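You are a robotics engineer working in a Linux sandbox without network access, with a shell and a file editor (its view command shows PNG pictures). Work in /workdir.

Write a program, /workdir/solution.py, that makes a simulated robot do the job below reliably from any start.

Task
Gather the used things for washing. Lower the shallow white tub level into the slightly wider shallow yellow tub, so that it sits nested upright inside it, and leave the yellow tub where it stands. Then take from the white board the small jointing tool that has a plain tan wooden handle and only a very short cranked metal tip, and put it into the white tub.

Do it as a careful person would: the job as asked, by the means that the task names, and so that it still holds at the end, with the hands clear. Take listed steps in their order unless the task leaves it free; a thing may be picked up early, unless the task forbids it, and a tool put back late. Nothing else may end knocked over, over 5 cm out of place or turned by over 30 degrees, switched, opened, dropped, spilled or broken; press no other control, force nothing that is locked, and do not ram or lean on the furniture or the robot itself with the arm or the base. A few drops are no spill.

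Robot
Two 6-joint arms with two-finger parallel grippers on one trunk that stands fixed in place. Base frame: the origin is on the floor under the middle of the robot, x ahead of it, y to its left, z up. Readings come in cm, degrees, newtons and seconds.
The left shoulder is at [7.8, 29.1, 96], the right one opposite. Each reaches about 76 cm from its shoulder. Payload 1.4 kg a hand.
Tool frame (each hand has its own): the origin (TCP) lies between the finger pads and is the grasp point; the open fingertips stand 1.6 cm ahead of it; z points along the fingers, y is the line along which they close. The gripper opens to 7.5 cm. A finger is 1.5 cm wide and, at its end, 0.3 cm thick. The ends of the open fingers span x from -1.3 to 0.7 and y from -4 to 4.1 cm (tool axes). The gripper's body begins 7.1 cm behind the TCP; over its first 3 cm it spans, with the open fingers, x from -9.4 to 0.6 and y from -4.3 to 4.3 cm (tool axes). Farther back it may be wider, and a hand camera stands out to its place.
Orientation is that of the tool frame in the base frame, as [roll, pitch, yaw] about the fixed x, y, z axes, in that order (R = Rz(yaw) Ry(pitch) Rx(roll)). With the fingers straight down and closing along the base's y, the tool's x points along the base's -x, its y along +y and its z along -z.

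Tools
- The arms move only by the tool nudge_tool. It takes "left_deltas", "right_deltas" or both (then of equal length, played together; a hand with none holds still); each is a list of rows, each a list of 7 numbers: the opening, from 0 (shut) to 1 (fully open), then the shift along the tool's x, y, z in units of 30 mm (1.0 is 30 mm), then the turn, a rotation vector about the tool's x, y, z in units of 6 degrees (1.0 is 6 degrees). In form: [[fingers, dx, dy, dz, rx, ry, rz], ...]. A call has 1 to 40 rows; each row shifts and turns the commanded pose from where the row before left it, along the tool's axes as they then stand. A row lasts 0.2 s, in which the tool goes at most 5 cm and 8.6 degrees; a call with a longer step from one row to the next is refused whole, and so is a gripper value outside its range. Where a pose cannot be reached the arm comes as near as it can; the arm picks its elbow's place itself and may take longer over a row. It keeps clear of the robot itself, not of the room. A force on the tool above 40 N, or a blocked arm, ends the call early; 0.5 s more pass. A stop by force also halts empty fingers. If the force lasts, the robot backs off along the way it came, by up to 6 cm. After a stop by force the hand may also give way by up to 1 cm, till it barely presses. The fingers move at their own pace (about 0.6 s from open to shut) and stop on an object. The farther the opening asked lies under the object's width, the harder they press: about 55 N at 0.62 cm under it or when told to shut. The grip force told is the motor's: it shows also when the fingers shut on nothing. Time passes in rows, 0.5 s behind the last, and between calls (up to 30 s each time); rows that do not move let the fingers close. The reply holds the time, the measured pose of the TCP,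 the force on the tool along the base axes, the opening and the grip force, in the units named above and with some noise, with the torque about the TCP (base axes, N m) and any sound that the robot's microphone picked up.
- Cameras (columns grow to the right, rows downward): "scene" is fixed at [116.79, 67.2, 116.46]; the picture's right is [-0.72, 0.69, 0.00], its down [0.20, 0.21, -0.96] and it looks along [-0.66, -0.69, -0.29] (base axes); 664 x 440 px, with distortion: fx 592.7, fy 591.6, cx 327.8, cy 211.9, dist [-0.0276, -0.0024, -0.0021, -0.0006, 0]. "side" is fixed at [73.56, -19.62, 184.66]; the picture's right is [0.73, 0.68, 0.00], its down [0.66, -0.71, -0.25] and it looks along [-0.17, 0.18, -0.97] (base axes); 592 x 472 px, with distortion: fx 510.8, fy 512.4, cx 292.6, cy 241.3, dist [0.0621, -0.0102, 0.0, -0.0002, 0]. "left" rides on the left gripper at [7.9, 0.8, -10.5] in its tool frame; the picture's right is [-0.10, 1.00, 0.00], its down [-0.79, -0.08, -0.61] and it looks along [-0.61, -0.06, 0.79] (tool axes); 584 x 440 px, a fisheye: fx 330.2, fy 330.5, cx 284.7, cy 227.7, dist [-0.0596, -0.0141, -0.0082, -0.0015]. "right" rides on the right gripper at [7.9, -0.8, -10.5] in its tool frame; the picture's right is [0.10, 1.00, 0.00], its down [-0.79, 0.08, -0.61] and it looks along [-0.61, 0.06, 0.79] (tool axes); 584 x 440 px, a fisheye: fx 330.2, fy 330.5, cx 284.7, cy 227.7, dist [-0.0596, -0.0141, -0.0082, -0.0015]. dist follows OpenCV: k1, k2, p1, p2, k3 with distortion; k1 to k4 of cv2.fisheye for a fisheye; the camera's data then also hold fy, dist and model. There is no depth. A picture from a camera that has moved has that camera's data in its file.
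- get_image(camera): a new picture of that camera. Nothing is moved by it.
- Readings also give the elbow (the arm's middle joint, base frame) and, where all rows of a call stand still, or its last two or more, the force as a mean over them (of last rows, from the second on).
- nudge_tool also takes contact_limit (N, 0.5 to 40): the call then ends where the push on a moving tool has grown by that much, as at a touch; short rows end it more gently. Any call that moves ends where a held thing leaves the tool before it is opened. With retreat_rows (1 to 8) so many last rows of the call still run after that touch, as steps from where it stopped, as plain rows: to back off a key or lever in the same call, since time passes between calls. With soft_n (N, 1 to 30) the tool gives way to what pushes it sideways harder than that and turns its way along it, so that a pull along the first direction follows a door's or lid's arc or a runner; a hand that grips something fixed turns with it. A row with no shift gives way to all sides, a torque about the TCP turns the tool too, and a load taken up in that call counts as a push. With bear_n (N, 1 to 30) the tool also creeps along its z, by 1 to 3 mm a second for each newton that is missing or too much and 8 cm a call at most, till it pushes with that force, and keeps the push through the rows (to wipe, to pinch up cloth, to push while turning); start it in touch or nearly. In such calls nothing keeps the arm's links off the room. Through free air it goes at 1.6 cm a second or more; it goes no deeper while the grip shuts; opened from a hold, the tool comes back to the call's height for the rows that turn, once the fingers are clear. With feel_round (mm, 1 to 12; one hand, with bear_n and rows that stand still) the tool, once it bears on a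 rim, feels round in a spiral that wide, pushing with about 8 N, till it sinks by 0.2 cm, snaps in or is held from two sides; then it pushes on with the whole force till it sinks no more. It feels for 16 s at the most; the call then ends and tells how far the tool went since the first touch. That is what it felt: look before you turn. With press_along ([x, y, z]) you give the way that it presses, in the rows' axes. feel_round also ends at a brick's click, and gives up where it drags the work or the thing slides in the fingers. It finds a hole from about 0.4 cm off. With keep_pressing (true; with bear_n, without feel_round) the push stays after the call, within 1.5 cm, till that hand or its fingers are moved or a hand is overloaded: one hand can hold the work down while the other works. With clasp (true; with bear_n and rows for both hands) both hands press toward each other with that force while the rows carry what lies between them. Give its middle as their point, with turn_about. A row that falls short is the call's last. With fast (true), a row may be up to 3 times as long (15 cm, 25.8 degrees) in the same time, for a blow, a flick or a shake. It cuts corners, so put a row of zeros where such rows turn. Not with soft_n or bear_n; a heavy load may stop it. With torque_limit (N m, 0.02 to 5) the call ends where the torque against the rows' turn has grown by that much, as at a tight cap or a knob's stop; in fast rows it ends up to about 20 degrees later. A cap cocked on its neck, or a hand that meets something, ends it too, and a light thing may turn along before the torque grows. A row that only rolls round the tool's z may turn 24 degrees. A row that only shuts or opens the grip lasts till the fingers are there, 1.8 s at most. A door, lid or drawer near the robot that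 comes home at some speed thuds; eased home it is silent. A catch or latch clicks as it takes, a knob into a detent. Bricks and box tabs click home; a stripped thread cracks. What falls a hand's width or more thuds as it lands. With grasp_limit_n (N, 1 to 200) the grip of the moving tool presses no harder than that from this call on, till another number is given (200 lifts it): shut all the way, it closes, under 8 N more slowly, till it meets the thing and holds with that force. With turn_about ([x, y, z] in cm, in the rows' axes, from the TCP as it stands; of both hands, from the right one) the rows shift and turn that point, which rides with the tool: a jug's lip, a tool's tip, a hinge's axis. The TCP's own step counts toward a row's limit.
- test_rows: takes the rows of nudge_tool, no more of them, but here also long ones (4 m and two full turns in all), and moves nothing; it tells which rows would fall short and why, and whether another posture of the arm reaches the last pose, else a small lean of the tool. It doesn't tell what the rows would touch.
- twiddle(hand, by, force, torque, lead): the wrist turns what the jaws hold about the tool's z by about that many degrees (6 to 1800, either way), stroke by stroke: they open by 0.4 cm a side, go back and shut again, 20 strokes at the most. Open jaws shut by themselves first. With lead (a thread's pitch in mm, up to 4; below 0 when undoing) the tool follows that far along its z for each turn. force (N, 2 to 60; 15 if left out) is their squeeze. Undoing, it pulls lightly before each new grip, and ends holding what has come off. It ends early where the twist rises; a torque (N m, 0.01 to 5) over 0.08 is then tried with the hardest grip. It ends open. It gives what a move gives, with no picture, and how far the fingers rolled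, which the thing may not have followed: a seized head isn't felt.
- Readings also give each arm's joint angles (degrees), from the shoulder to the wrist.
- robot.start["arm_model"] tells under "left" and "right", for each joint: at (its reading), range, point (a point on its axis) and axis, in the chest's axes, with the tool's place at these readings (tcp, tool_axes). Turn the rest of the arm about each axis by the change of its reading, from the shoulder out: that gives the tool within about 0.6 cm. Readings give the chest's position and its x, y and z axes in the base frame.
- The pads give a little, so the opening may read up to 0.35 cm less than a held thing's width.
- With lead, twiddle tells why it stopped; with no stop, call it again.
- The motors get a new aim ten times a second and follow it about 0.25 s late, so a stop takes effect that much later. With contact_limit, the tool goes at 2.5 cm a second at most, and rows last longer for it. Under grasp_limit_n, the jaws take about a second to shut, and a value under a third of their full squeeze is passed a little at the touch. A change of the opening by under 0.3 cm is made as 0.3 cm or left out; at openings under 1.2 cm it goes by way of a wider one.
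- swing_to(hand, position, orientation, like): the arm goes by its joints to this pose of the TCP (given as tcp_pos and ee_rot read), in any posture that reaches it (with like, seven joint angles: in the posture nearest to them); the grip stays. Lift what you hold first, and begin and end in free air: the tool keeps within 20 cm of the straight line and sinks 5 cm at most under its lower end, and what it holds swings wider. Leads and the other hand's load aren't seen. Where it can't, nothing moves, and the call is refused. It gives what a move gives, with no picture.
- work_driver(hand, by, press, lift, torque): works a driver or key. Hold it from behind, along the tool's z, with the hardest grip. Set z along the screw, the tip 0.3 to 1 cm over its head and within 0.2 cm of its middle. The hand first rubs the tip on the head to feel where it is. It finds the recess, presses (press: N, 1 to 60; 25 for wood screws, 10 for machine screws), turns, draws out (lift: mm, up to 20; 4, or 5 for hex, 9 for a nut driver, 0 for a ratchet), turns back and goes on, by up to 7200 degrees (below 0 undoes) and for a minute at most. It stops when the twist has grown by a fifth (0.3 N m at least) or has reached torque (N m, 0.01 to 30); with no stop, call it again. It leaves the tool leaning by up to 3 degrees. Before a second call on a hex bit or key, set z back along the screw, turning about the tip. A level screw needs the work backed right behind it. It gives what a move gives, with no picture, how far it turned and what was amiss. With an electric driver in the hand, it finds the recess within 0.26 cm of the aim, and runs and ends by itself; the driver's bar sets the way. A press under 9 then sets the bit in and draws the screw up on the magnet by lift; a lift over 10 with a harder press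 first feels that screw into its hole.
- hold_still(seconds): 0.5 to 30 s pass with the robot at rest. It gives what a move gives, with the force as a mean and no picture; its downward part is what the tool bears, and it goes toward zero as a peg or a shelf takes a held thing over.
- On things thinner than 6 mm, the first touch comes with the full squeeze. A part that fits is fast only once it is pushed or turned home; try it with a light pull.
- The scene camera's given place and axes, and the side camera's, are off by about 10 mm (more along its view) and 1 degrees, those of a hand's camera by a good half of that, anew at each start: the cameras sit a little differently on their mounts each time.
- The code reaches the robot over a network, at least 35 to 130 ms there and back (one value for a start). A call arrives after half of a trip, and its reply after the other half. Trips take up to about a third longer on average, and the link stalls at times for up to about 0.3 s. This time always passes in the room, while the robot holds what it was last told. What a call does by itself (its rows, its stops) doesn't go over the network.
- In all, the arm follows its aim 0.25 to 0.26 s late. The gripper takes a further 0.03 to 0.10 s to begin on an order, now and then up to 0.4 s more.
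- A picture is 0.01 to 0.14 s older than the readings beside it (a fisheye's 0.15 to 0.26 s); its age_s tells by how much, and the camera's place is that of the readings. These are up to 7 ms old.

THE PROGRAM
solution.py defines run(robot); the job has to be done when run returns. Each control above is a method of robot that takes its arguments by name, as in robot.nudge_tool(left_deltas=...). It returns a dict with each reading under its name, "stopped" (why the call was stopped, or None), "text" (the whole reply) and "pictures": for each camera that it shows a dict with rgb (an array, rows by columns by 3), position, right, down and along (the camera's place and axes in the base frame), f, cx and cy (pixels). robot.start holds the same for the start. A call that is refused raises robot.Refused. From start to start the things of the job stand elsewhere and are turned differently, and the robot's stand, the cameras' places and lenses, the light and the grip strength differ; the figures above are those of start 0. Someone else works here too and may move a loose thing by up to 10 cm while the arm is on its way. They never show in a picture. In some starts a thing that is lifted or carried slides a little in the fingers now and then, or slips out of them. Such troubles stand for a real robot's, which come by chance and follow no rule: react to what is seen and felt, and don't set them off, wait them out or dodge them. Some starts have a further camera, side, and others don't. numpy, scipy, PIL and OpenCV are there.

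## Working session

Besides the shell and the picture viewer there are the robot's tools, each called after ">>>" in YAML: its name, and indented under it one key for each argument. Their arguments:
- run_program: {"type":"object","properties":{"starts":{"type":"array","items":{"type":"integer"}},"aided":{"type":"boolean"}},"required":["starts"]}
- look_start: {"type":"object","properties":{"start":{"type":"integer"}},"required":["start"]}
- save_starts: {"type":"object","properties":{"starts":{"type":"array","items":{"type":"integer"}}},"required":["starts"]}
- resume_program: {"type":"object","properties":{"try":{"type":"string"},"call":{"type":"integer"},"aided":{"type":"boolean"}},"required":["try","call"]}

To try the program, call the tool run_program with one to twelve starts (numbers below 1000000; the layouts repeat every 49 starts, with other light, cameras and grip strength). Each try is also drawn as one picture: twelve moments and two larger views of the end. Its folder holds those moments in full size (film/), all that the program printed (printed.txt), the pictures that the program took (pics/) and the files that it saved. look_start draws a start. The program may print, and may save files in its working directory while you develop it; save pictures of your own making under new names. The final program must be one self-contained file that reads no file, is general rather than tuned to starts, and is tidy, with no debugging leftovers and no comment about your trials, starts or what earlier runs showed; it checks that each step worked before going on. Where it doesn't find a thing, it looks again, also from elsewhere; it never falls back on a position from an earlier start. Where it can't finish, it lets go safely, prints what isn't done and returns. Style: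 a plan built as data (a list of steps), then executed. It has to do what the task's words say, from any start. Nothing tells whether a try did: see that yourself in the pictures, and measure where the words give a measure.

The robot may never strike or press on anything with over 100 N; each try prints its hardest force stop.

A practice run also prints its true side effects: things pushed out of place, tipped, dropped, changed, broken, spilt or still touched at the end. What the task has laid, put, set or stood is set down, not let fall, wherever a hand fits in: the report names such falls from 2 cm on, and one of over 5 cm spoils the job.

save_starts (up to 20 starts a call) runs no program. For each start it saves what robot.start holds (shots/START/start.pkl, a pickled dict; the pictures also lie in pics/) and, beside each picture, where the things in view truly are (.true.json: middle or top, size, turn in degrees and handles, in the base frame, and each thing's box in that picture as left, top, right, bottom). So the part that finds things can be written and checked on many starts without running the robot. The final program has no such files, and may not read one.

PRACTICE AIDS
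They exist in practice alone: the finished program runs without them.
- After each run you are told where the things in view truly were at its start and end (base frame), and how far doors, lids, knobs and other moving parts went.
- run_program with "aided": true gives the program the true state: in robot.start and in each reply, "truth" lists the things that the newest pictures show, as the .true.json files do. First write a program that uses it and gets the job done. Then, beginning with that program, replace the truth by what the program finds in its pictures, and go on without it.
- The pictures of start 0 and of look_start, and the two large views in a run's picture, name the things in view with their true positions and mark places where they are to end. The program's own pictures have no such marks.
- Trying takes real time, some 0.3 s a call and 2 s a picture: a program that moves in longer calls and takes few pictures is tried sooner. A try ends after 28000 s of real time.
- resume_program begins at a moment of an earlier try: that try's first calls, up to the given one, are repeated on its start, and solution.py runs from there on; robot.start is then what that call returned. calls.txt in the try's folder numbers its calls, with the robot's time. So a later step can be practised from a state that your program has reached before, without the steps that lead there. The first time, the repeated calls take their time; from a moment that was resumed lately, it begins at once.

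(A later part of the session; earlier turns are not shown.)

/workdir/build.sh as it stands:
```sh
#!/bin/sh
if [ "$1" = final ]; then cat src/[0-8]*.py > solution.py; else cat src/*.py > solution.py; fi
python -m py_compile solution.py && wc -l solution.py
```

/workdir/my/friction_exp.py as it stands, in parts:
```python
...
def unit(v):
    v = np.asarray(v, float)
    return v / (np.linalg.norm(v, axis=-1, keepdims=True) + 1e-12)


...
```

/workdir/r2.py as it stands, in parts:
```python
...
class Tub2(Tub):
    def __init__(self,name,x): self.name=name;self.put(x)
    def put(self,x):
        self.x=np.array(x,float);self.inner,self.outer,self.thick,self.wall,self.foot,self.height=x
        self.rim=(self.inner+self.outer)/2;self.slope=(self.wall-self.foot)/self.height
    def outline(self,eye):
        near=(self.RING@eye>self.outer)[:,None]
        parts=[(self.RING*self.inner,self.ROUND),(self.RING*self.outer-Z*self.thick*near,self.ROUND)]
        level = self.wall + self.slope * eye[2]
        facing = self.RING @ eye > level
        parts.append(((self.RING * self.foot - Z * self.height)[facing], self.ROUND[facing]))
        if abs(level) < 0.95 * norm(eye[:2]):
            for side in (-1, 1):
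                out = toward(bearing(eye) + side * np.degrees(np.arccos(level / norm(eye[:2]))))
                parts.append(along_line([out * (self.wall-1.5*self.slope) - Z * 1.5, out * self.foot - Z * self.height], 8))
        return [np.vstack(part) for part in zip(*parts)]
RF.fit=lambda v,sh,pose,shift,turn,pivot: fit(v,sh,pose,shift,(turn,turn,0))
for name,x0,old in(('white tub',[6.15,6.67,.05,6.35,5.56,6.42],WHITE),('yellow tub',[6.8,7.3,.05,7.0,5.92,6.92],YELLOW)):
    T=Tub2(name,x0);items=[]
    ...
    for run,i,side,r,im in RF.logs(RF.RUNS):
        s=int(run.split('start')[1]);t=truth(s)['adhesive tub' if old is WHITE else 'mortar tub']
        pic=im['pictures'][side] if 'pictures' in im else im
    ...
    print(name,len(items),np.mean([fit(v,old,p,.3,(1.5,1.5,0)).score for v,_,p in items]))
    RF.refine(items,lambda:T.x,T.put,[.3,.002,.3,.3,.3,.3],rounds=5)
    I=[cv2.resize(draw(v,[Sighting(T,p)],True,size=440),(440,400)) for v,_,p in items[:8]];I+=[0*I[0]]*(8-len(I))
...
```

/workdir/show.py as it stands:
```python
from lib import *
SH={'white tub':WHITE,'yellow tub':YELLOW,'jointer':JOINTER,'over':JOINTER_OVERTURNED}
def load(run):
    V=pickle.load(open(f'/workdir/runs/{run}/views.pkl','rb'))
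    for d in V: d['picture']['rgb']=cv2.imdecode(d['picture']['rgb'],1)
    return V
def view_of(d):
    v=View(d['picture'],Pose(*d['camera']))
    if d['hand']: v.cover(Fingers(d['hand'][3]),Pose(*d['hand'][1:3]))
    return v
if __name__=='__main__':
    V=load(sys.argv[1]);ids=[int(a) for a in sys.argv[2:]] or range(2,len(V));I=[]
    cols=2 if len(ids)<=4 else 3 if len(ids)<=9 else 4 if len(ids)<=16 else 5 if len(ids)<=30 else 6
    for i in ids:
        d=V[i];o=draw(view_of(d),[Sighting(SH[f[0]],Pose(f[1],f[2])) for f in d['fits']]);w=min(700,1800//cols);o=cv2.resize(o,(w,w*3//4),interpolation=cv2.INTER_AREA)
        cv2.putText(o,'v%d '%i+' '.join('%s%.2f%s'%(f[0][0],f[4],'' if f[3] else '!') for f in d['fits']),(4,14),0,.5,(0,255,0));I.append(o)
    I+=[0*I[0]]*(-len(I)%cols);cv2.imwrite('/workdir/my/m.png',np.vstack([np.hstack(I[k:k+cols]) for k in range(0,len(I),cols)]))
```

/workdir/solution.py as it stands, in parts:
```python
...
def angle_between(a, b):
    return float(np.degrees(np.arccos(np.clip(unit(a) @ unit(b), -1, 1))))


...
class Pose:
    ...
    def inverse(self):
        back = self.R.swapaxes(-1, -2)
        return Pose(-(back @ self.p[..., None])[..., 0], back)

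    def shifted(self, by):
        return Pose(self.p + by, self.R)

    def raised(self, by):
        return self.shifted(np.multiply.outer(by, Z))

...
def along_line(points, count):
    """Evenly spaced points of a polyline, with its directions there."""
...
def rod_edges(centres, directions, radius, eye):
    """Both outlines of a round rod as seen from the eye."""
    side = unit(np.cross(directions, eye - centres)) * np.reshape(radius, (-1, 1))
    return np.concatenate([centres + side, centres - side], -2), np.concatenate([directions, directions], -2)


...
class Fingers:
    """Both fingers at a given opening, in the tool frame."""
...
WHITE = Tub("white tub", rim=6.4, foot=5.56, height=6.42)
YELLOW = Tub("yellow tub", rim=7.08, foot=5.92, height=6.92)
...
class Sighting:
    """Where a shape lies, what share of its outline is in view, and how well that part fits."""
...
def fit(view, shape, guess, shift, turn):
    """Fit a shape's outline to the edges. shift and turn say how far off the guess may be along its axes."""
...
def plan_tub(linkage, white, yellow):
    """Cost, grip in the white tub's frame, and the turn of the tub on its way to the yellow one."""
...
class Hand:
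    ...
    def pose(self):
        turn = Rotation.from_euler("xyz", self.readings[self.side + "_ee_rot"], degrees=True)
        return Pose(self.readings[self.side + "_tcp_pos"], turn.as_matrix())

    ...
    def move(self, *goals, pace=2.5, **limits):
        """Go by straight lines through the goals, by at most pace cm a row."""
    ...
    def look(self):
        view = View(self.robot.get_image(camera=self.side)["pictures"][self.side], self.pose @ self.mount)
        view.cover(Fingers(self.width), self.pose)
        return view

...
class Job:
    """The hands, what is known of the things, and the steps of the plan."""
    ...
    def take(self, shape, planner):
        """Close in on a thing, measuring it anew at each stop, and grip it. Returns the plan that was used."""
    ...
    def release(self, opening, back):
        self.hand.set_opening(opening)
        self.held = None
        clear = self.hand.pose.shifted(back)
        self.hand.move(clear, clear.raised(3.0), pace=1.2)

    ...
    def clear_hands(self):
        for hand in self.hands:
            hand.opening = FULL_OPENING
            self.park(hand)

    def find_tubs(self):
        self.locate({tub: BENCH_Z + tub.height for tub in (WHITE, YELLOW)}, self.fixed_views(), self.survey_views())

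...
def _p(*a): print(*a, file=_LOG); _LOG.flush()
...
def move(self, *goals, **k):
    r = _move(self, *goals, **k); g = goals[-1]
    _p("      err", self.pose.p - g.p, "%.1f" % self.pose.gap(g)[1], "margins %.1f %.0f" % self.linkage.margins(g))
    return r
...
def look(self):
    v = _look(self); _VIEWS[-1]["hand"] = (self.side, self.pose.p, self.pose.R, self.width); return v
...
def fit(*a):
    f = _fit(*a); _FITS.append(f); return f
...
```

View /workdir/my/m.png

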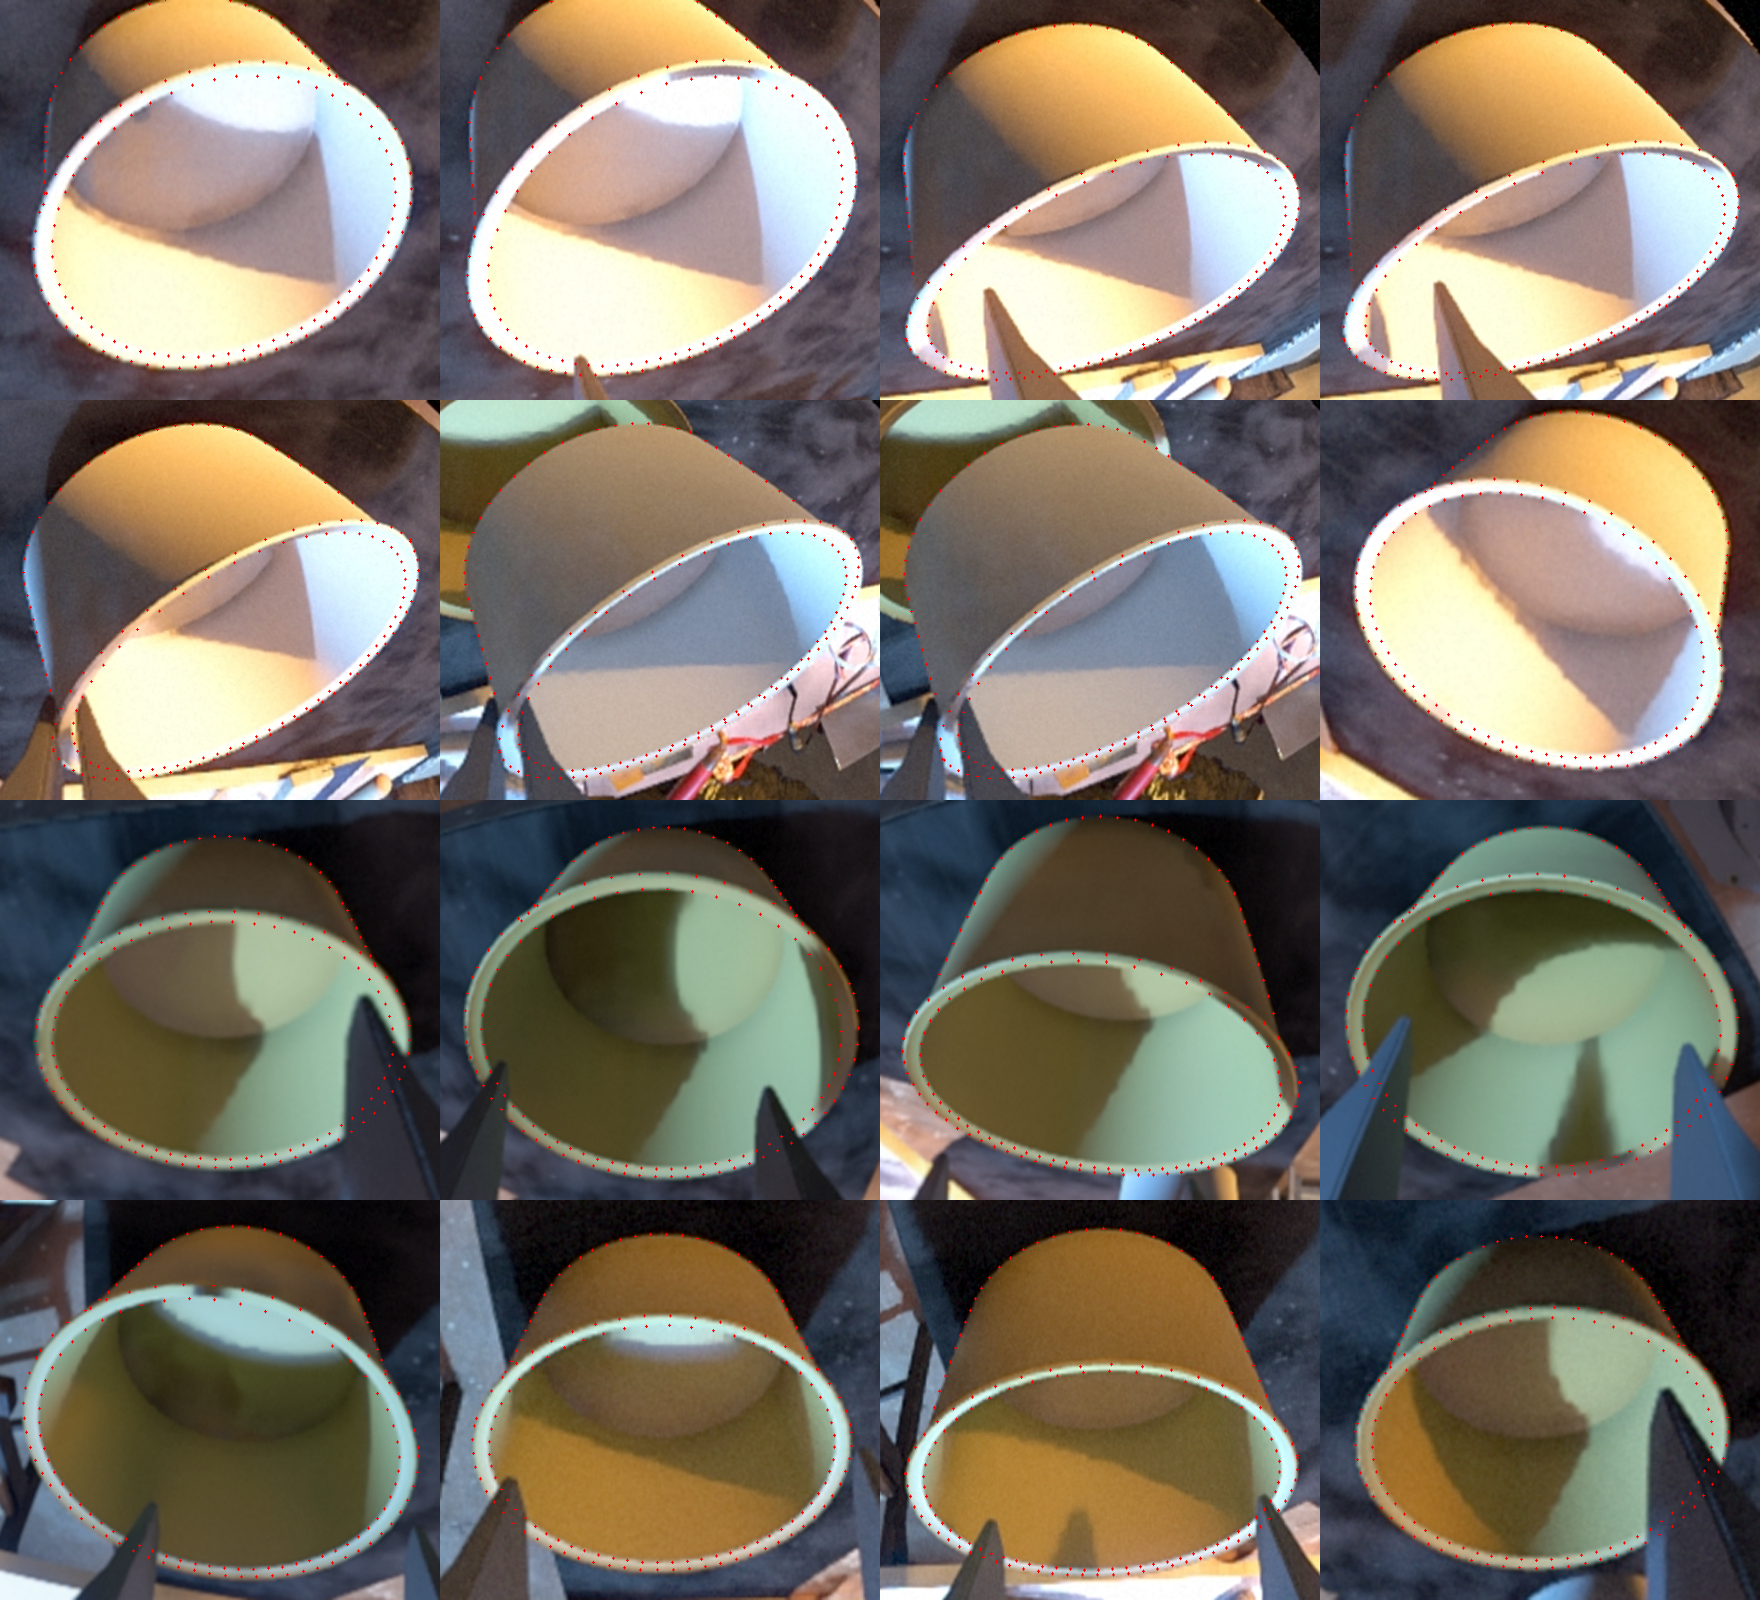

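```bash
cd /workdir; python - <<'E'
s=open('r2.py').read()
a=s.index("    def put(self,x):");b=s.index("        level = self.wall")
s=s[:a]+'''    def put(self,x):
        self.x=np.array(x,float);self.rim,self.outer,self.BEAD,self.wall,self.foot,self.height,self.far=x
        self.BEAD=self.outer-self.rim
        self.slope=(self.wall-self.foot)/self.height
    def outline(self,eye):
        C=self.RING*self.rim-Z*self.BEAD
        side=unit(np.cross(self.ROUND,eye-C))
        near=(self.RING@eye>self.outer+1)
        inner=C-side*self.BEAD
        inner[~near]-=side[~near]*self.far
        parts=[(inner,self.ROUND),((C+side*self.BEAD)[~near],self.ROUND[~near])]
'''+s[b:]
s=s.replace("[6.15,6.67,.05,6.35,5.56,6.42]","[6.4,6.67,.27,6.47,5.56,6.42,0]").replace("[6.8,7.3,.05,7.0,5.92,6.92]","[7.05,7.3,.27,7.15,5.92,6.92,0]").replace("[.3,.002,.3,.3,.3,.3]","[.3,.002,.3,.3,.3,.3,.3]")
open('r3.py','w').write(s)
E
OMP_NUM_THREADS=1 python r3.py
```

```text
white tub 21 0.6460089664203612
score 0.734 med 0.25 
score 0.739 med 0.25 
score 0.740 med 0.25 
score 0.740 med 0.25 
score 0.740 med 0.25 [6.4, 6.67, 0.27, 6.41, 5.64, 6.28, -0.01]
yellow tub 20 0.7351986317133407
score 0.806 med 0.25 
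score 0.815 med 0.25 
score 0.816 med 0.25 
score 0.816 med 0.25 
score 0.816 med 0.25 [7.02, 7.3, 0.27, 7.08, 5.87, 6.84, -0.01]
```

View /workdir/my/w.png

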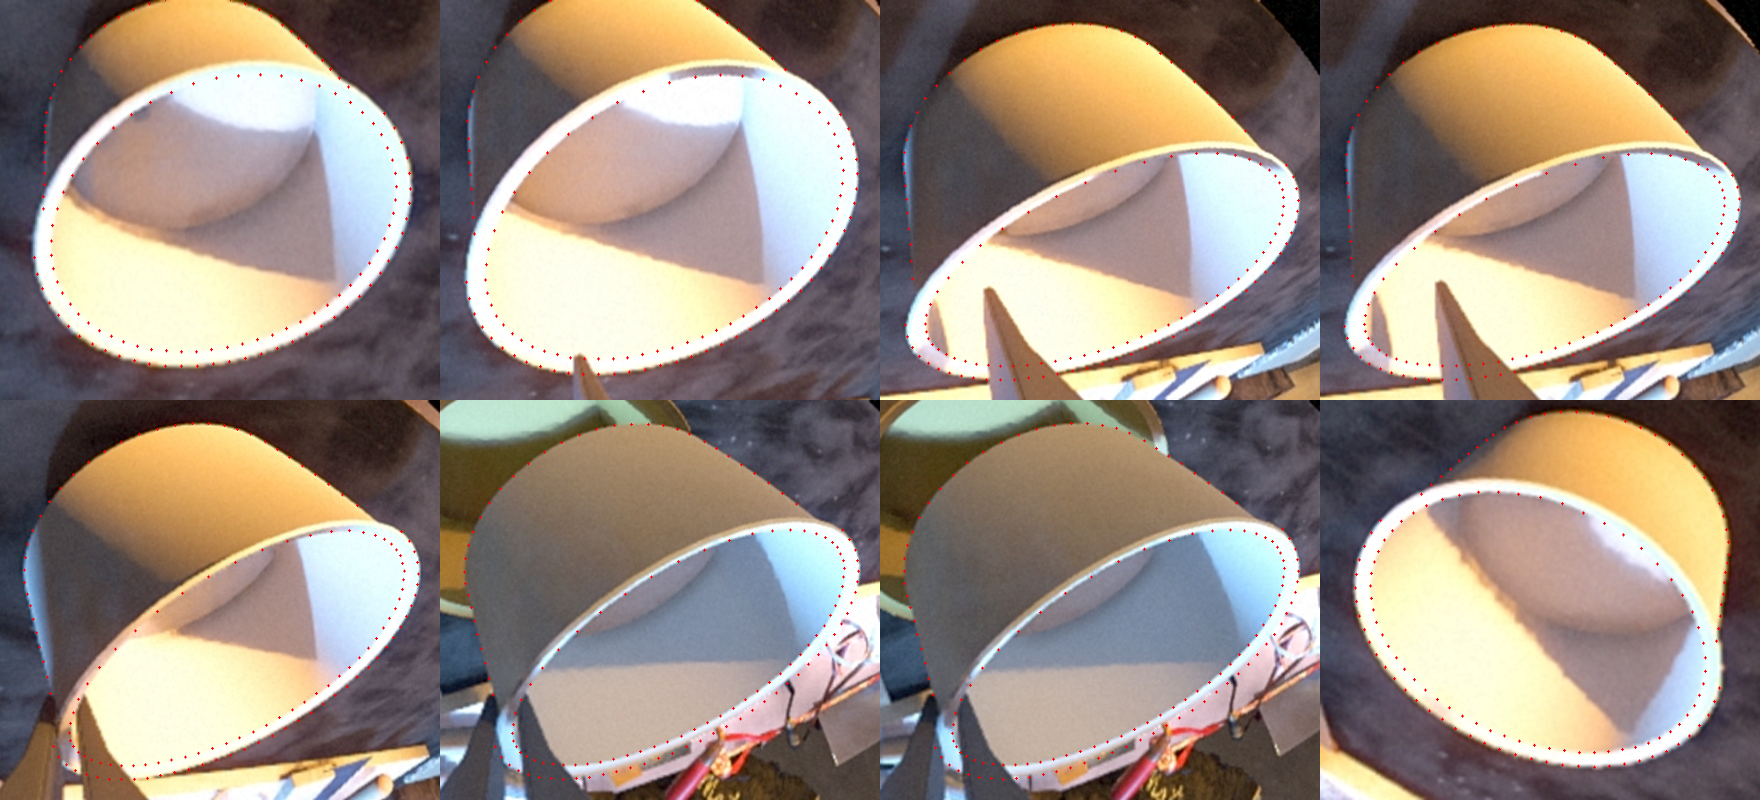

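```bash
cd /workdir; cat > ed.py <<'E'
def sub(f,a,b):
    f=f if '/' in f else __import__('glob').glob('/workdir/src/%s*'%f)[0]
    s=open(f).read(); assert s.count(a)==1,(f,a,s.count(a)); open(f,'w').write(s.replace(a,b))
E
python - <<'E'
from ed import sub
sub('20','self.wall = rim + 0.07','self.wall = rim + 0.03')
sub('20','''        parts = [rod_edges(self.RING * self.rim - Z * self.BEAD, self.ROUND, self.BEAD, eye)]
''','''        bead, along = rod_edges(self.RING * self.rim - Z * self.BEAD, self.ROUND, self.BEAD, eye)
        distinct = np.r_[self.RING @ eye < self.rim + 1.3, np.ones(len(self.RING), bool)]
        parts = [(bead[distinct], along[distinct])]
''')
sub('20','along_line([out * self.wall - Z * 1.5, out * self.foot - Z * self.height], 8)','along_line([out * (self.wall - self.slope) - Z, out * self.foot - Z * self.height], 8)')
sub('20','rim=6.4, foot=5.56, height=6.42','rim=6.4, foot=5.64, height=6.3')
sub('20','rim=7.08, foot=5.92, height=6.92','rim=7.03, foot=5.87, height=6.85')
E
./build.sh; cat >> solution.py <<'E'

def _run(robot):
    global RIM_DEPTH, RIM_SLANT
    job=Job(robot);job.clear_hands();job.find_tubs()
    for RIM_DEPTH,RIM_SLANT in ((2.5,14),(2.5,7.5),(2.0,11),(1.5,14),(1.5,7.5),(3.2,11)):
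        _p('=====',RIM_DEPTH,RIM_SLANT)
        *_,square,sw=job.take(WHITE, lambda linkage: plan_tub(linkage, job.known[WHITE.name].pose, job.known[YELLOW.name].pose))
        h=job.hand;T0=h.pose;W0=job.known[WHITE.name].pose
        def rep(tag):
            v=h.look();f=fit(v,WHITE,h.pose@job.held.pose,1.,(7,7,0));f=fit(v,WHITE,f.pose,.4,(2,2,0));_VIEWS[-1]['fits'].append((WHITE.name,f.pose.p,f.pose.R,True,f.score))
            job.held=Sighting(WHITE,h.pose.inverse()@f.pose);tips=job.held.pose.inverse()(Fingers(h.width).balls[[0,11],:3])
            t=[t for t in h.readings.get('truth',[]) if t['name']=='adhesive tub']
            tr=[t for t in robot.get_image(camera='side').get('truth',[]) if t['name']=='adhesive tub']
            print(RIM_DEPTH,RIM_SLANT,tag,'w',h.width,'sc %.2f'%f.score,'tilt %.1f'%angle_between(f.pose.R[:,2],W0.R[:,2]),'tips r',np.hypot(*tips.T[:2]),'z',tips[:,2],'true',[(t['centre'],t['tilt']) for t in tr])
        rep('shut')
        h.move(T0.raised(4),pace=2);rep('lift')
        h.move(T0.raised(9),T0.raised(9).shifted(-Y*12),T0.raised(9),T0.raised(4),pace=2);rep('carry')
        h.move(T0,pace=1);job.release(2.5,Z*4)
E
```

```text
1082 solution.py
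```

>>> run_program:
  starts: [4,9]
  aided: true

```text
start 4: the program crashed; ended at 61 s after 36 calls; force stops 0; side effects: none; picture: runs/010_start4/film.png
truly, at the start (base frame, cm): adhesive tub middle [62.2, 16.4, 79.4], turned 58.0 degrees; mortar tub middle [44.3, -7.6, 79.7], turned 36.0 degrees; short jointer middle [63.0, -32.3, 79.2], turned 22.0 degrees
truly, at the end (base frame, cm): adhesive tub middle [62.2, 16.4, 79.4], turned 58.0 degrees; mortar tub middle [43.5, -7.1, 79.7], turned 28.0 degrees; short jointer middle [63.0, -32.3, 79.2], turned 22.0 degrees; tan rag middle [70.7, -8.9, 76.5], its own corners [[78.9, -4.2, 76.9], [64.7, -7.3, 76.3], [66.3, -17.0, 76.7], [69.2, -3.0, 76.3]], 62% lying open; safety drawer middle [67.4, 5.9, 63.4], slid to 0.0 (shut 0.0, open 33.0); flat jointer middle [79.8, -29.4, 79.3], turned -39.0 degrees; bucket trowel middle [89.7, -19.5, 81.6], turned 116.0 degrees; pointing jointer middle [67.8, -42.6, 79.2], turned -14.0 degrees
truly, parts that move: safety drawer slides from 0 (shut) to 330 (open) mm: 0 at the start, 0 to 0 on the way, 0 at the end
2.5 14 shut w 0.59 sc 0.65 tilt 0.8 tips r [5.48 6.33] z [-2.31 -2.51] true [([62.2, 16.4, 79.4], 0)]
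2.5 14 lift w 0.59 sc 0.60 tilt 0.9 tips r [5.43 6.28] z [-2.5 -2.7] true [([62.2, 16.4, 79.4], 0)]
2.5 14 carry w 0.59 sc 0.59 tilt 1.1 tips r [5.43 6.28] z [-2.47 -2.67] true [([62.2, 16.4, 79.4], 0)]
cpu 16 views 15
Traceback (most recent call last):
  File "solution.py", line 1078, in run
    try: _run(robot)
         ~~~~^^^^^^^
  File "solution.py", line 1089, in _run
    *_,square,sw=job.take(WHITE, lambda linkage: plan_tub(linkage, job.known[WHITE.name].pose, job.known[YELLOW.name].pose))
                 ~~~~~~~~^^^^^^^^^^^^^^^^^^^^^^^^^^^^^^^^^^^^^^^^^^^^^^^^^^^^^^^^^^^^^^^^^^^^^^^^^^^^^^^^^^^^^^^^^^^^^^^^^^^
  File "solution.py", line 890, in take
    if self.observe(shape) > 2.5:
       ~~~~~~~~~~~~^^^^^^^
  File "solution.py", line 844, in observe
    raise Setback(f"the {shape.name} isn't in sight where it was")
<run_path>.Setback: the white tub isn't in sight where it was

start 9: the program crashed; ended at 29 s after 12 calls; force stops 0; side effects: none; picture: runs/010_start9/film.png
truly, at the start (base frame, cm): adhesive tub middle [62.4, 21.1, 79.4], turned 34.0 degrees; mortar tub middle [44.8, 4.0, 79.7], turned 153.0 degrees; short jointer middle [63.0, -25.2, 79.2], turned 22.0 degrees
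truly, at the end (base frame, cm): adhesive tub middle [62.4, 21.1, 79.4], turned 34.0 degrees; mortar tub middle [44.8, 4.0, 79.7], turned 153.0 degrees; short jointer middle [63.0, -25.2, 79.2], turned 22.0 degrees; tan rag middle [70.7, -1.9, 76.5], its own corners [[78.9, 2.9, 76.9], [64.7, -0.2, 76.3], [66.3, -10.0, 76.7], [69.2, 4.1, 76.3]], 62% lying open; safety drawer middle [67.4, 13.0, 63.4], slid to 0.0 (shut 0.0, open 33.0); flat jointer middle [79.8, -22.3, 79.3], turned -39.0 degrees; pointing jointer middle [67.8, -35.5, 79.2], turned -14.0 degrees
truly, parts that move: safety drawer slides from 0 (shut) to 330 (open) mm: 0 at the start, 0 to 0 on the way, 0 at the end
cpu 9 views 7
Traceback (most recent call last):
  File "solution.py", line 1078, in run
    try: _run(robot)
         ~~~~^^^^^^^
  File "solution.py", line 1089, in _run
    *_,square,sw=job.take(WHITE, lambda linkage: plan_tub(linkage, job.known[WHITE.name].pose, job.known[YELLOW.name].pose))
                 ~~~~~~~~^^^^^^^^^^^^^^^^^^^^^^^^^^^^^^^^^^^^^^^^^^^^^^^^^^^^^^^^^^^^^^^^^^^^^^^^^^^^^^^^^^^^^^^^^^^^^^^^^^^
  File "solution.py", line 890, in take
    if self.observe(shape) > 2.5:
       ~~~~~~~~~~~~^^^^^^^
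  File "solution.py", line 844, in observe
    raise Setback(f"the {shape.name} isn't in sight where it was")
<run_path>.Setback: the white tub isn't in sight where it was
```

```bash
cd /workdir; cat runs/010_start4/debug.txt runs/010_start9/debug.txt; python show.py 010_start4 5 6 7 9 11 12 13 14; cp my/m.png my/m1.png;  python show.py 010_start9 3 4 5 6
```

```text
  #1 t4 r n10 [ 30.07 -36.49 102.03] w 7.5 g 0.0 F [-1.0, 0.2, -1.4]  
      err [-0.09 -0.01  0.03] 0.7 margins 12.1 8
  #2 t6 l n6 [ 30.13  36.48 101.84] w 7.5 g 0.1 F [1.9, 0.8, 1.7]  
      err [-0.03  0.02 -0.16] 0.4 margins 12.1 8
  v2 white tub OK of 5 like 0.81 score 0.88 seen 1.00 [46.39 -3.6  91.55] [-7.  2. -0.] col 0.68
  v2 yellow tub OK of 5 like 0.90 score 0.90 seen 1.00 [44.8  -6.69 83.66] [-4.  4.  0.] col 0.70
===== 2.5 14
  plan 9.1 [-0.7 26.4 -0.3 23.6 30.9]
  plan 9.7 [ -0.2  32.7  -0.7 -27.1 -44.1]
  #4 t17 r n10 [ 44.52 -14.77  93.38] w 7.5 g 0.1 F [-3.9, -1.0, 0.2]  
      err [-0.31  0.15  0.15] 0.3 margins 10.6 40
  v3 white tub OK of 1 like 0.56 score 0.62 seen 1.00 [43.98 -7.88 84.82] [-0.  2. -0.] col 0.72
  plan 2.3 [ 0.9 28.2 -0.1 -0.9 30.9]
  plan 2.0 [  0.8  27.    0.2 -33.2 -40.7]
  #6 t21 r n10 [ 30.1  -36.44 101.76] w 7.5 g 0.1 F [1.9, 0.1, -0.3]  
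      err [-0.06  0.04 -0.24] 0.7 margins 12.1 8
  #7 t24 l n14 [45.64  0.75 94.65] w 7.5 g 0.0 F [-4.6, 1.9, -1.3]  
      err [0.02 0.18 0.2 ] 0.9 margins 5.6 38
  v4 white tub OK of 1 like 0.57 score 0.68 seen 0.96 [43.76 -6.97 84.81] [-2. -2. -0.] col 0.55
  #9 t27 l n8 [47.8  -0.83 87.17] w 4.51 g 0.1 F [0.4, -0.5, 1.5]  
      err [0.21 0.02 0.14] 0.3 margins 7.8 57
  #10 t29 l n1 [47.71 -0.84 87.1 ] w 4.51 g 0.2 F [3.1, -0.2, 0.1]  
      err [0.12 0.01 0.07] 0.2 margins 7.8 57
  v5 white tub OK of 1 like 0.55 score 0.66 seen 0.96 [43.78 -7.01 84.38] [-4. -3. -0.] col 0.56
  #12 t30 l n2 [47.62 -0.87 86.08] w 4.51 g 0.0 F [5.4, -2.6, -0.7]  
      err [-0.06  0.01 -0.36] 0.5 margins 8.7 61
  #13 t32 l n1 [47.63 -0.88 86.46] w 4.51 g 0.1 F [4.2, -2.3, -1.0]  
      err [-0.05 -0.    0.02] 0.2 margins 8.7 61
  v6 white tub OK of 1 like 0.56 score 0.66 seen 0.96 [43.94 -6.86 84.23] [-4. -3. -0.] col 0.57
  #15 t34 l n4 [47.13 -1.45 83.16] w 4.51 g 0.1 F [0.1, 0.0, 0.9]  
      err [-0.19  0.02  0.  ] 0.3 margins 9.5 67
  v7 white tub OK of 1 like 0.54 score 0.65 seen 0.90 [43.64 -7.07 83.9 ] [-4. -3. -0.] col 0.56
  #17 t36 l n1 [46.9  -1.63 82.61] w 4.51 g 0.2 F [-0.2, -0.4, 1.9]  
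      err [-0.13  0.06 -0.15] 0.3 margins 10.0 69
  v8 white tub OK of 1 like 0.55 score 0.66 seen 0.89 [43.54 -7.07 83.9 ] [-5. -3. -0.] col 0.55
  #19 t38 l n2 [46.89 -1.65 82.59] w 0.59 g 51.0 F [-1.1, 0.0, 0.7]  
  #21 t40 l n3 [46.62 -1.32 85.83] w 0.59 g 51.3 F [-0.5, 1.0, -3.1]  
      err [-0.27  0.33 -0.76] 1.0 margins 9.1 62
  #23 t46 l n20 [47.1  -1.75 86.72] w 0.59 g 51.4 F [-1.4, -1.1, 0.4]  
      err [ 0.21 -0.1   0.13] 0.9 margins 9.1 62
  #25 t49 l n5 [46.87 -1.61 82.59] w 0.59 g 50.8 F [0.6, -0.7, 2.1]  
      err [-0.02  0.04  0.  ] 0.1 margins 10.1 70
  #26 t50 l n2 [46.88 -1.61 82.36] w 2.49 g 0.1 F [1.2, -1.0, 1.1]  
  #27 t53 l n9 [46.88 -1.71 89.68] w 2.49 g 0.1 F [0.1, -0.5, -2.7]  
      err [ 0.   -0.1   0.32] 0.3 margins 8.3 58
===== 2.5 7.5
  plan 3.2 [-0.2 27.1  0.4 70.  30.5]
  plan 3.2 [  0.6  31.9   0.1 -68.9 -43.2]
  #28 t56 l n8 [48.37 -0.78 94.01] w 7.5 g 0.0 F [-6.7, 2.4, -1.3]  
      err [-0.12 -0.3   0.84] 1.2 margins 4.8 40
  v12 white tub OK of 1 like 0.58 score 0.71 seen 0.88 [43.91 -5.9  84.64] [-1. -1. -0.] col 0.51
  #30 t59 l n7 [50.04 -3.39 87.2 ] w 4.51 g 0.0 F [-5.6, 3.2, -0.5]  
      err [-0.1  -0.09  0.11] 0.7 margins 2.9 40
  v13 white tub OK of 1 like 0.46 score 0.58 seen 0.96 [43.62 -6.65 83.89] [-3. -1. -0.] col 0.50
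  #32 t61 l n2 [49.82 -4.05 86.23] w 4.51 g 0.1 F [5.4, -2.6, -0.5]  
      err [-0.08  0.02  0.03] 0.7 margins 3.3 43
  v14 white tub NO of 1 like 0.43 score 0.56 seen 0.96 [43.64 -6.65 83.98] [-4. -1. -0.] col 0.51
  v14 white tub NO of 5 like 0.43 score 0.56 seen 0.96 [43.64 -6.65 83.98] [-4. -1. -0.] col 0.51
  #1 t4 r n12 [ 29.83 -36.41 102.02] w 7.5 g 0.1 F [-3.5, 1.1, -1.6]  
      err [-0.32  0.06  0.02] 0.6 margins 12.1 8
  #2 t6 l n8 [ 29.82  36.51 101.97] w 7.5 g 0.0 F [-2.8, -1.1, -1.8]  
      err [-0.33  0.04 -0.03] 0.4 margins 12.1 8
  v2 white tub OK of 5 like 0.77 score 0.83 seen 1.00 [47.53  5.85 95.99] [-0. -0.  0.] col 0.71
  v2 yellow tub OK of 5 like 0.81 score 0.81 seen 1.00 [47.09  5.3  89.12] [-2. -0. -0.] col 0.73
===== 2.5 14
  plan 10.0 [ 0.7 28.4  0.2 37.2 42.6]
  plan 10.0 [  0.9  26.3   0.3 -18.9 -31.7]
  #4 t16 r n16 [38.29  8.47 92.35] w 7.5 g 0.0 F [-2.9, -5.9, 0.2]  
      err [-0.28 -0.11  0.35] 0.7 margins 4.9 38
  v3 white tub OK of 1 like 0.56 score 0.70 seen 0.88 [43.93  3.87 84.99] [-2. -1. -0.] col 0.45
  plan 0.0 [ 0.9 26.4  0.2 54.7 46.1]
  plan 0.0 [ -0.2  25.   -0.  -34.4 -32.1]
  #6 t21 r n16 [ 30.03 -36.27 101.87] w 7.5 g 0.0 F [-3.2, 2.3, -2.5]  
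      err [-0.12  0.2  -0.13] 0.7 margins 12.1 8
  #7 t25 l n14 [36.62 -0.55 95.04] w 7.5 g 0.1 F [-2.6, 3.7, -0.2]  
      err [-0.18  0.19  0.2 ] 0.7 margins 9.3 39
  v4 white tub OK of 1 like 0.55 score 0.70 seen 0.98 [42.9   2.47 85.24] [-5. -3.  0.] col 0.43
  #9 t28 l n7 [38.8  -3.19 87.8 ] w 4.5 g 0.1 F [0.4, 0.6, 1.2]  
      err [-0.01  0.13 -0.06] 0.3 margins 11.0 56
  v5 white tub OK of 1 like 0.52 score 0.67 seen 0.85 [42.59  2.59 84.31] [-5. -3.  0.] col 0.45
  #11 t29 l n1 [38.46 -3.04 86.86] w 4.5 g 0.2 F [2.5, -1.9, 0.3]  
      err [-0.05  0.16 -0.09] 0.4 margins 11.7 59
  v6 white tub NO of 1 like 0.44 score 0.58 seen 0.89 [42.82  2.73 84.09] [-5. -5.  0.] col 0.46
  v6 white tub NO of 5 like 0.45 score 0.59 seen 0.89 [42.82  2.74 84.1 ] [-5. -5. -0.] col 0.46
```

View /workdir/my/m1.png

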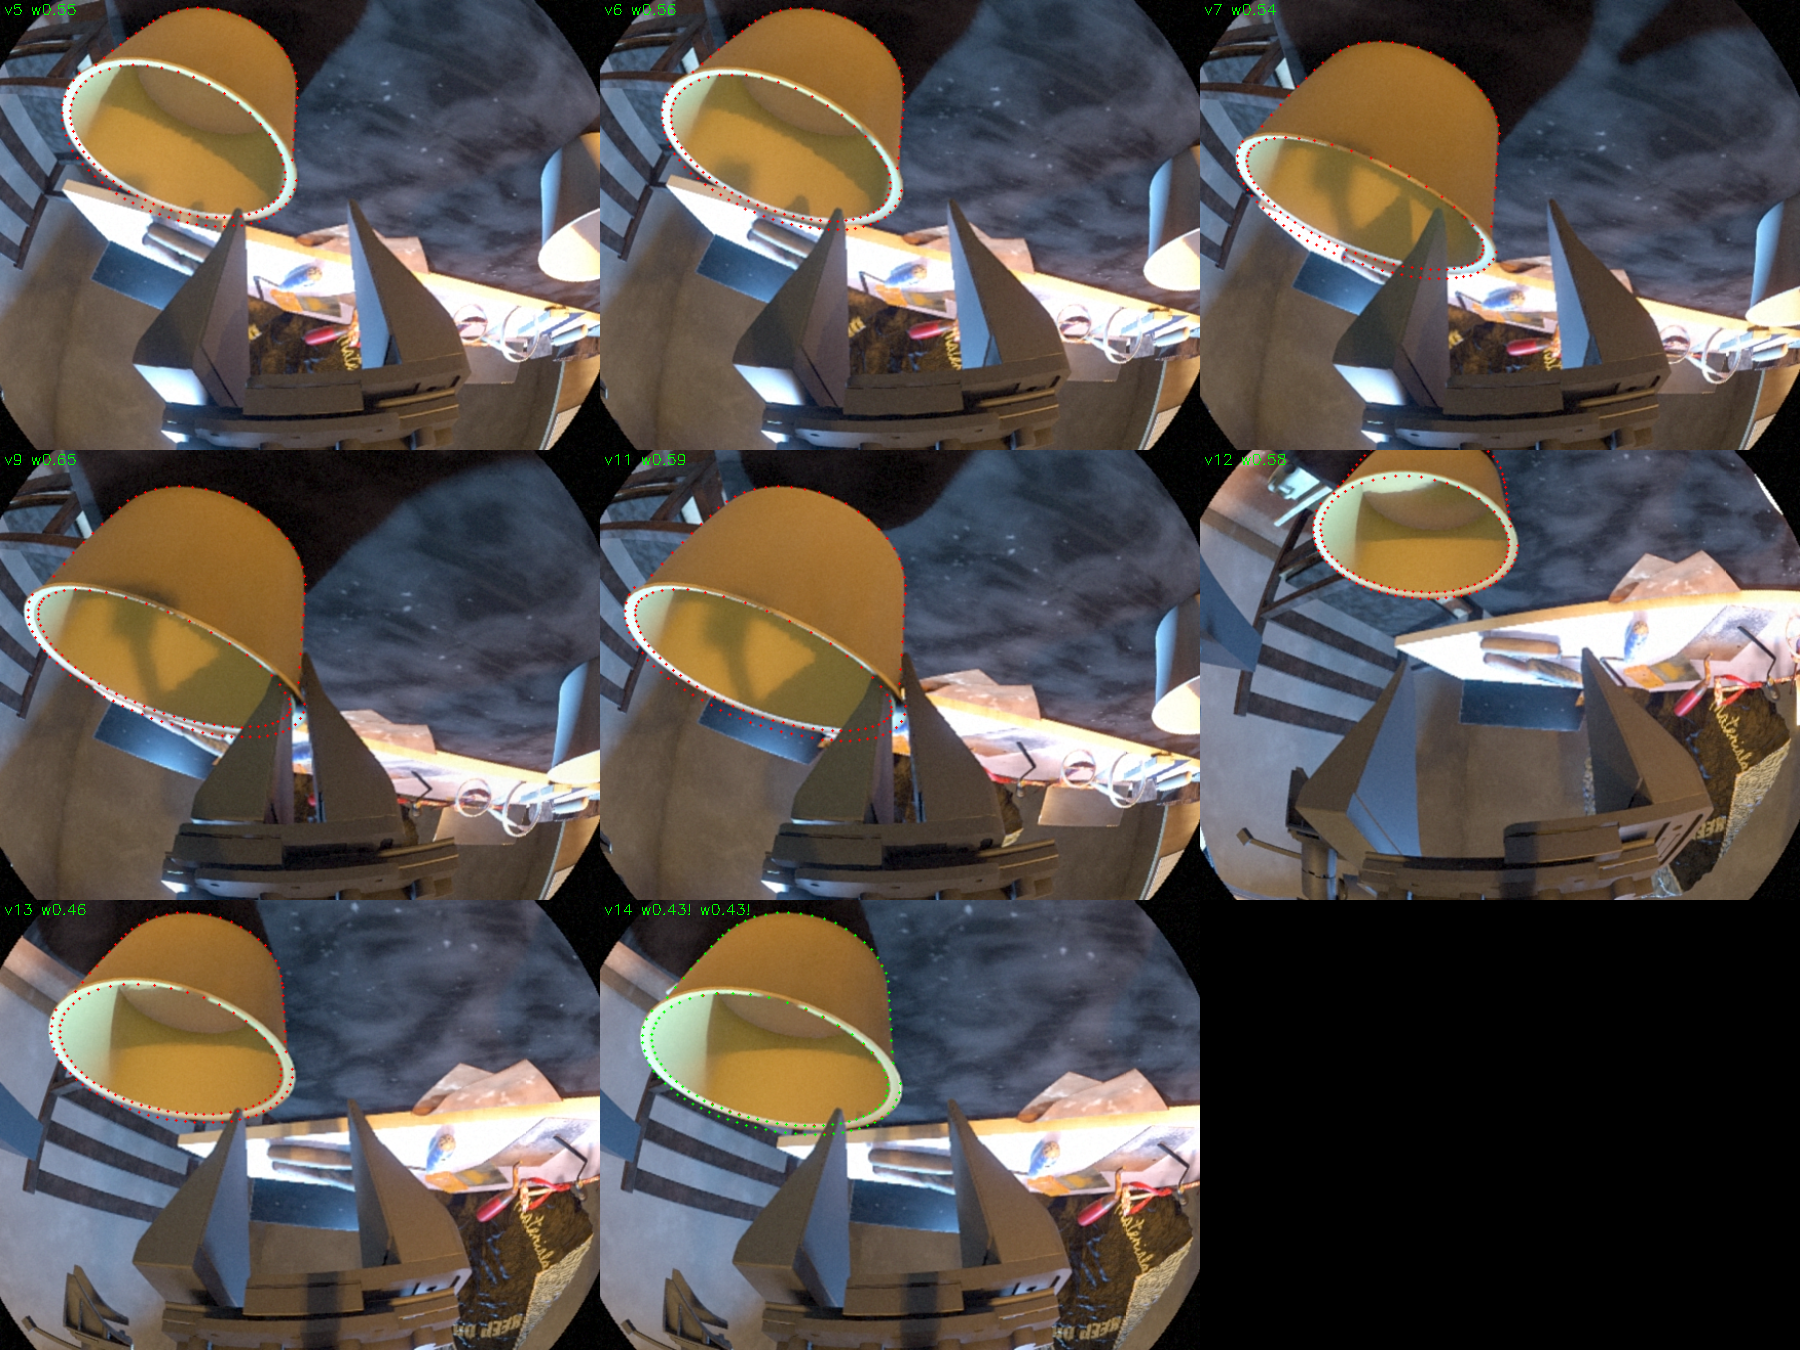

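View /workdir/my/m.png

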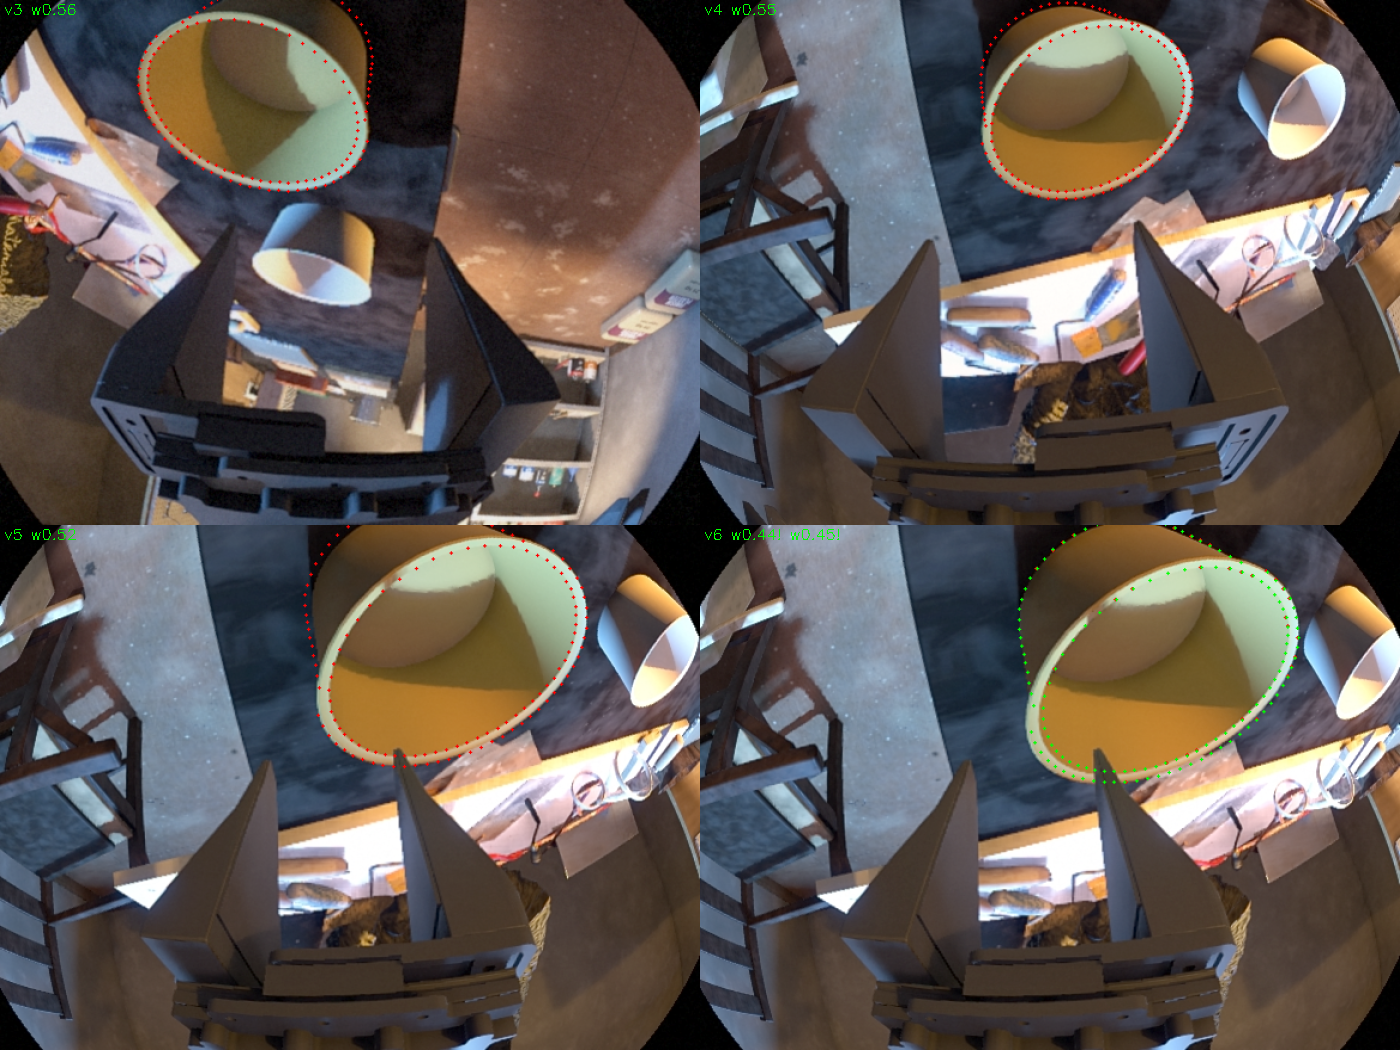

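```bash
cd /workdir; sed -n '/^def _run/,$p' solution.py > my/exp_pinch.py; python - <<'E'
from ed import sub
sub('40','found.score - 0.3 * off_colour','found.score - 3 * off_colour')
E
./build.sh; (echo; cat my/exp_pinch.py) >> solution.py
```

```text
1082 solution.py
```

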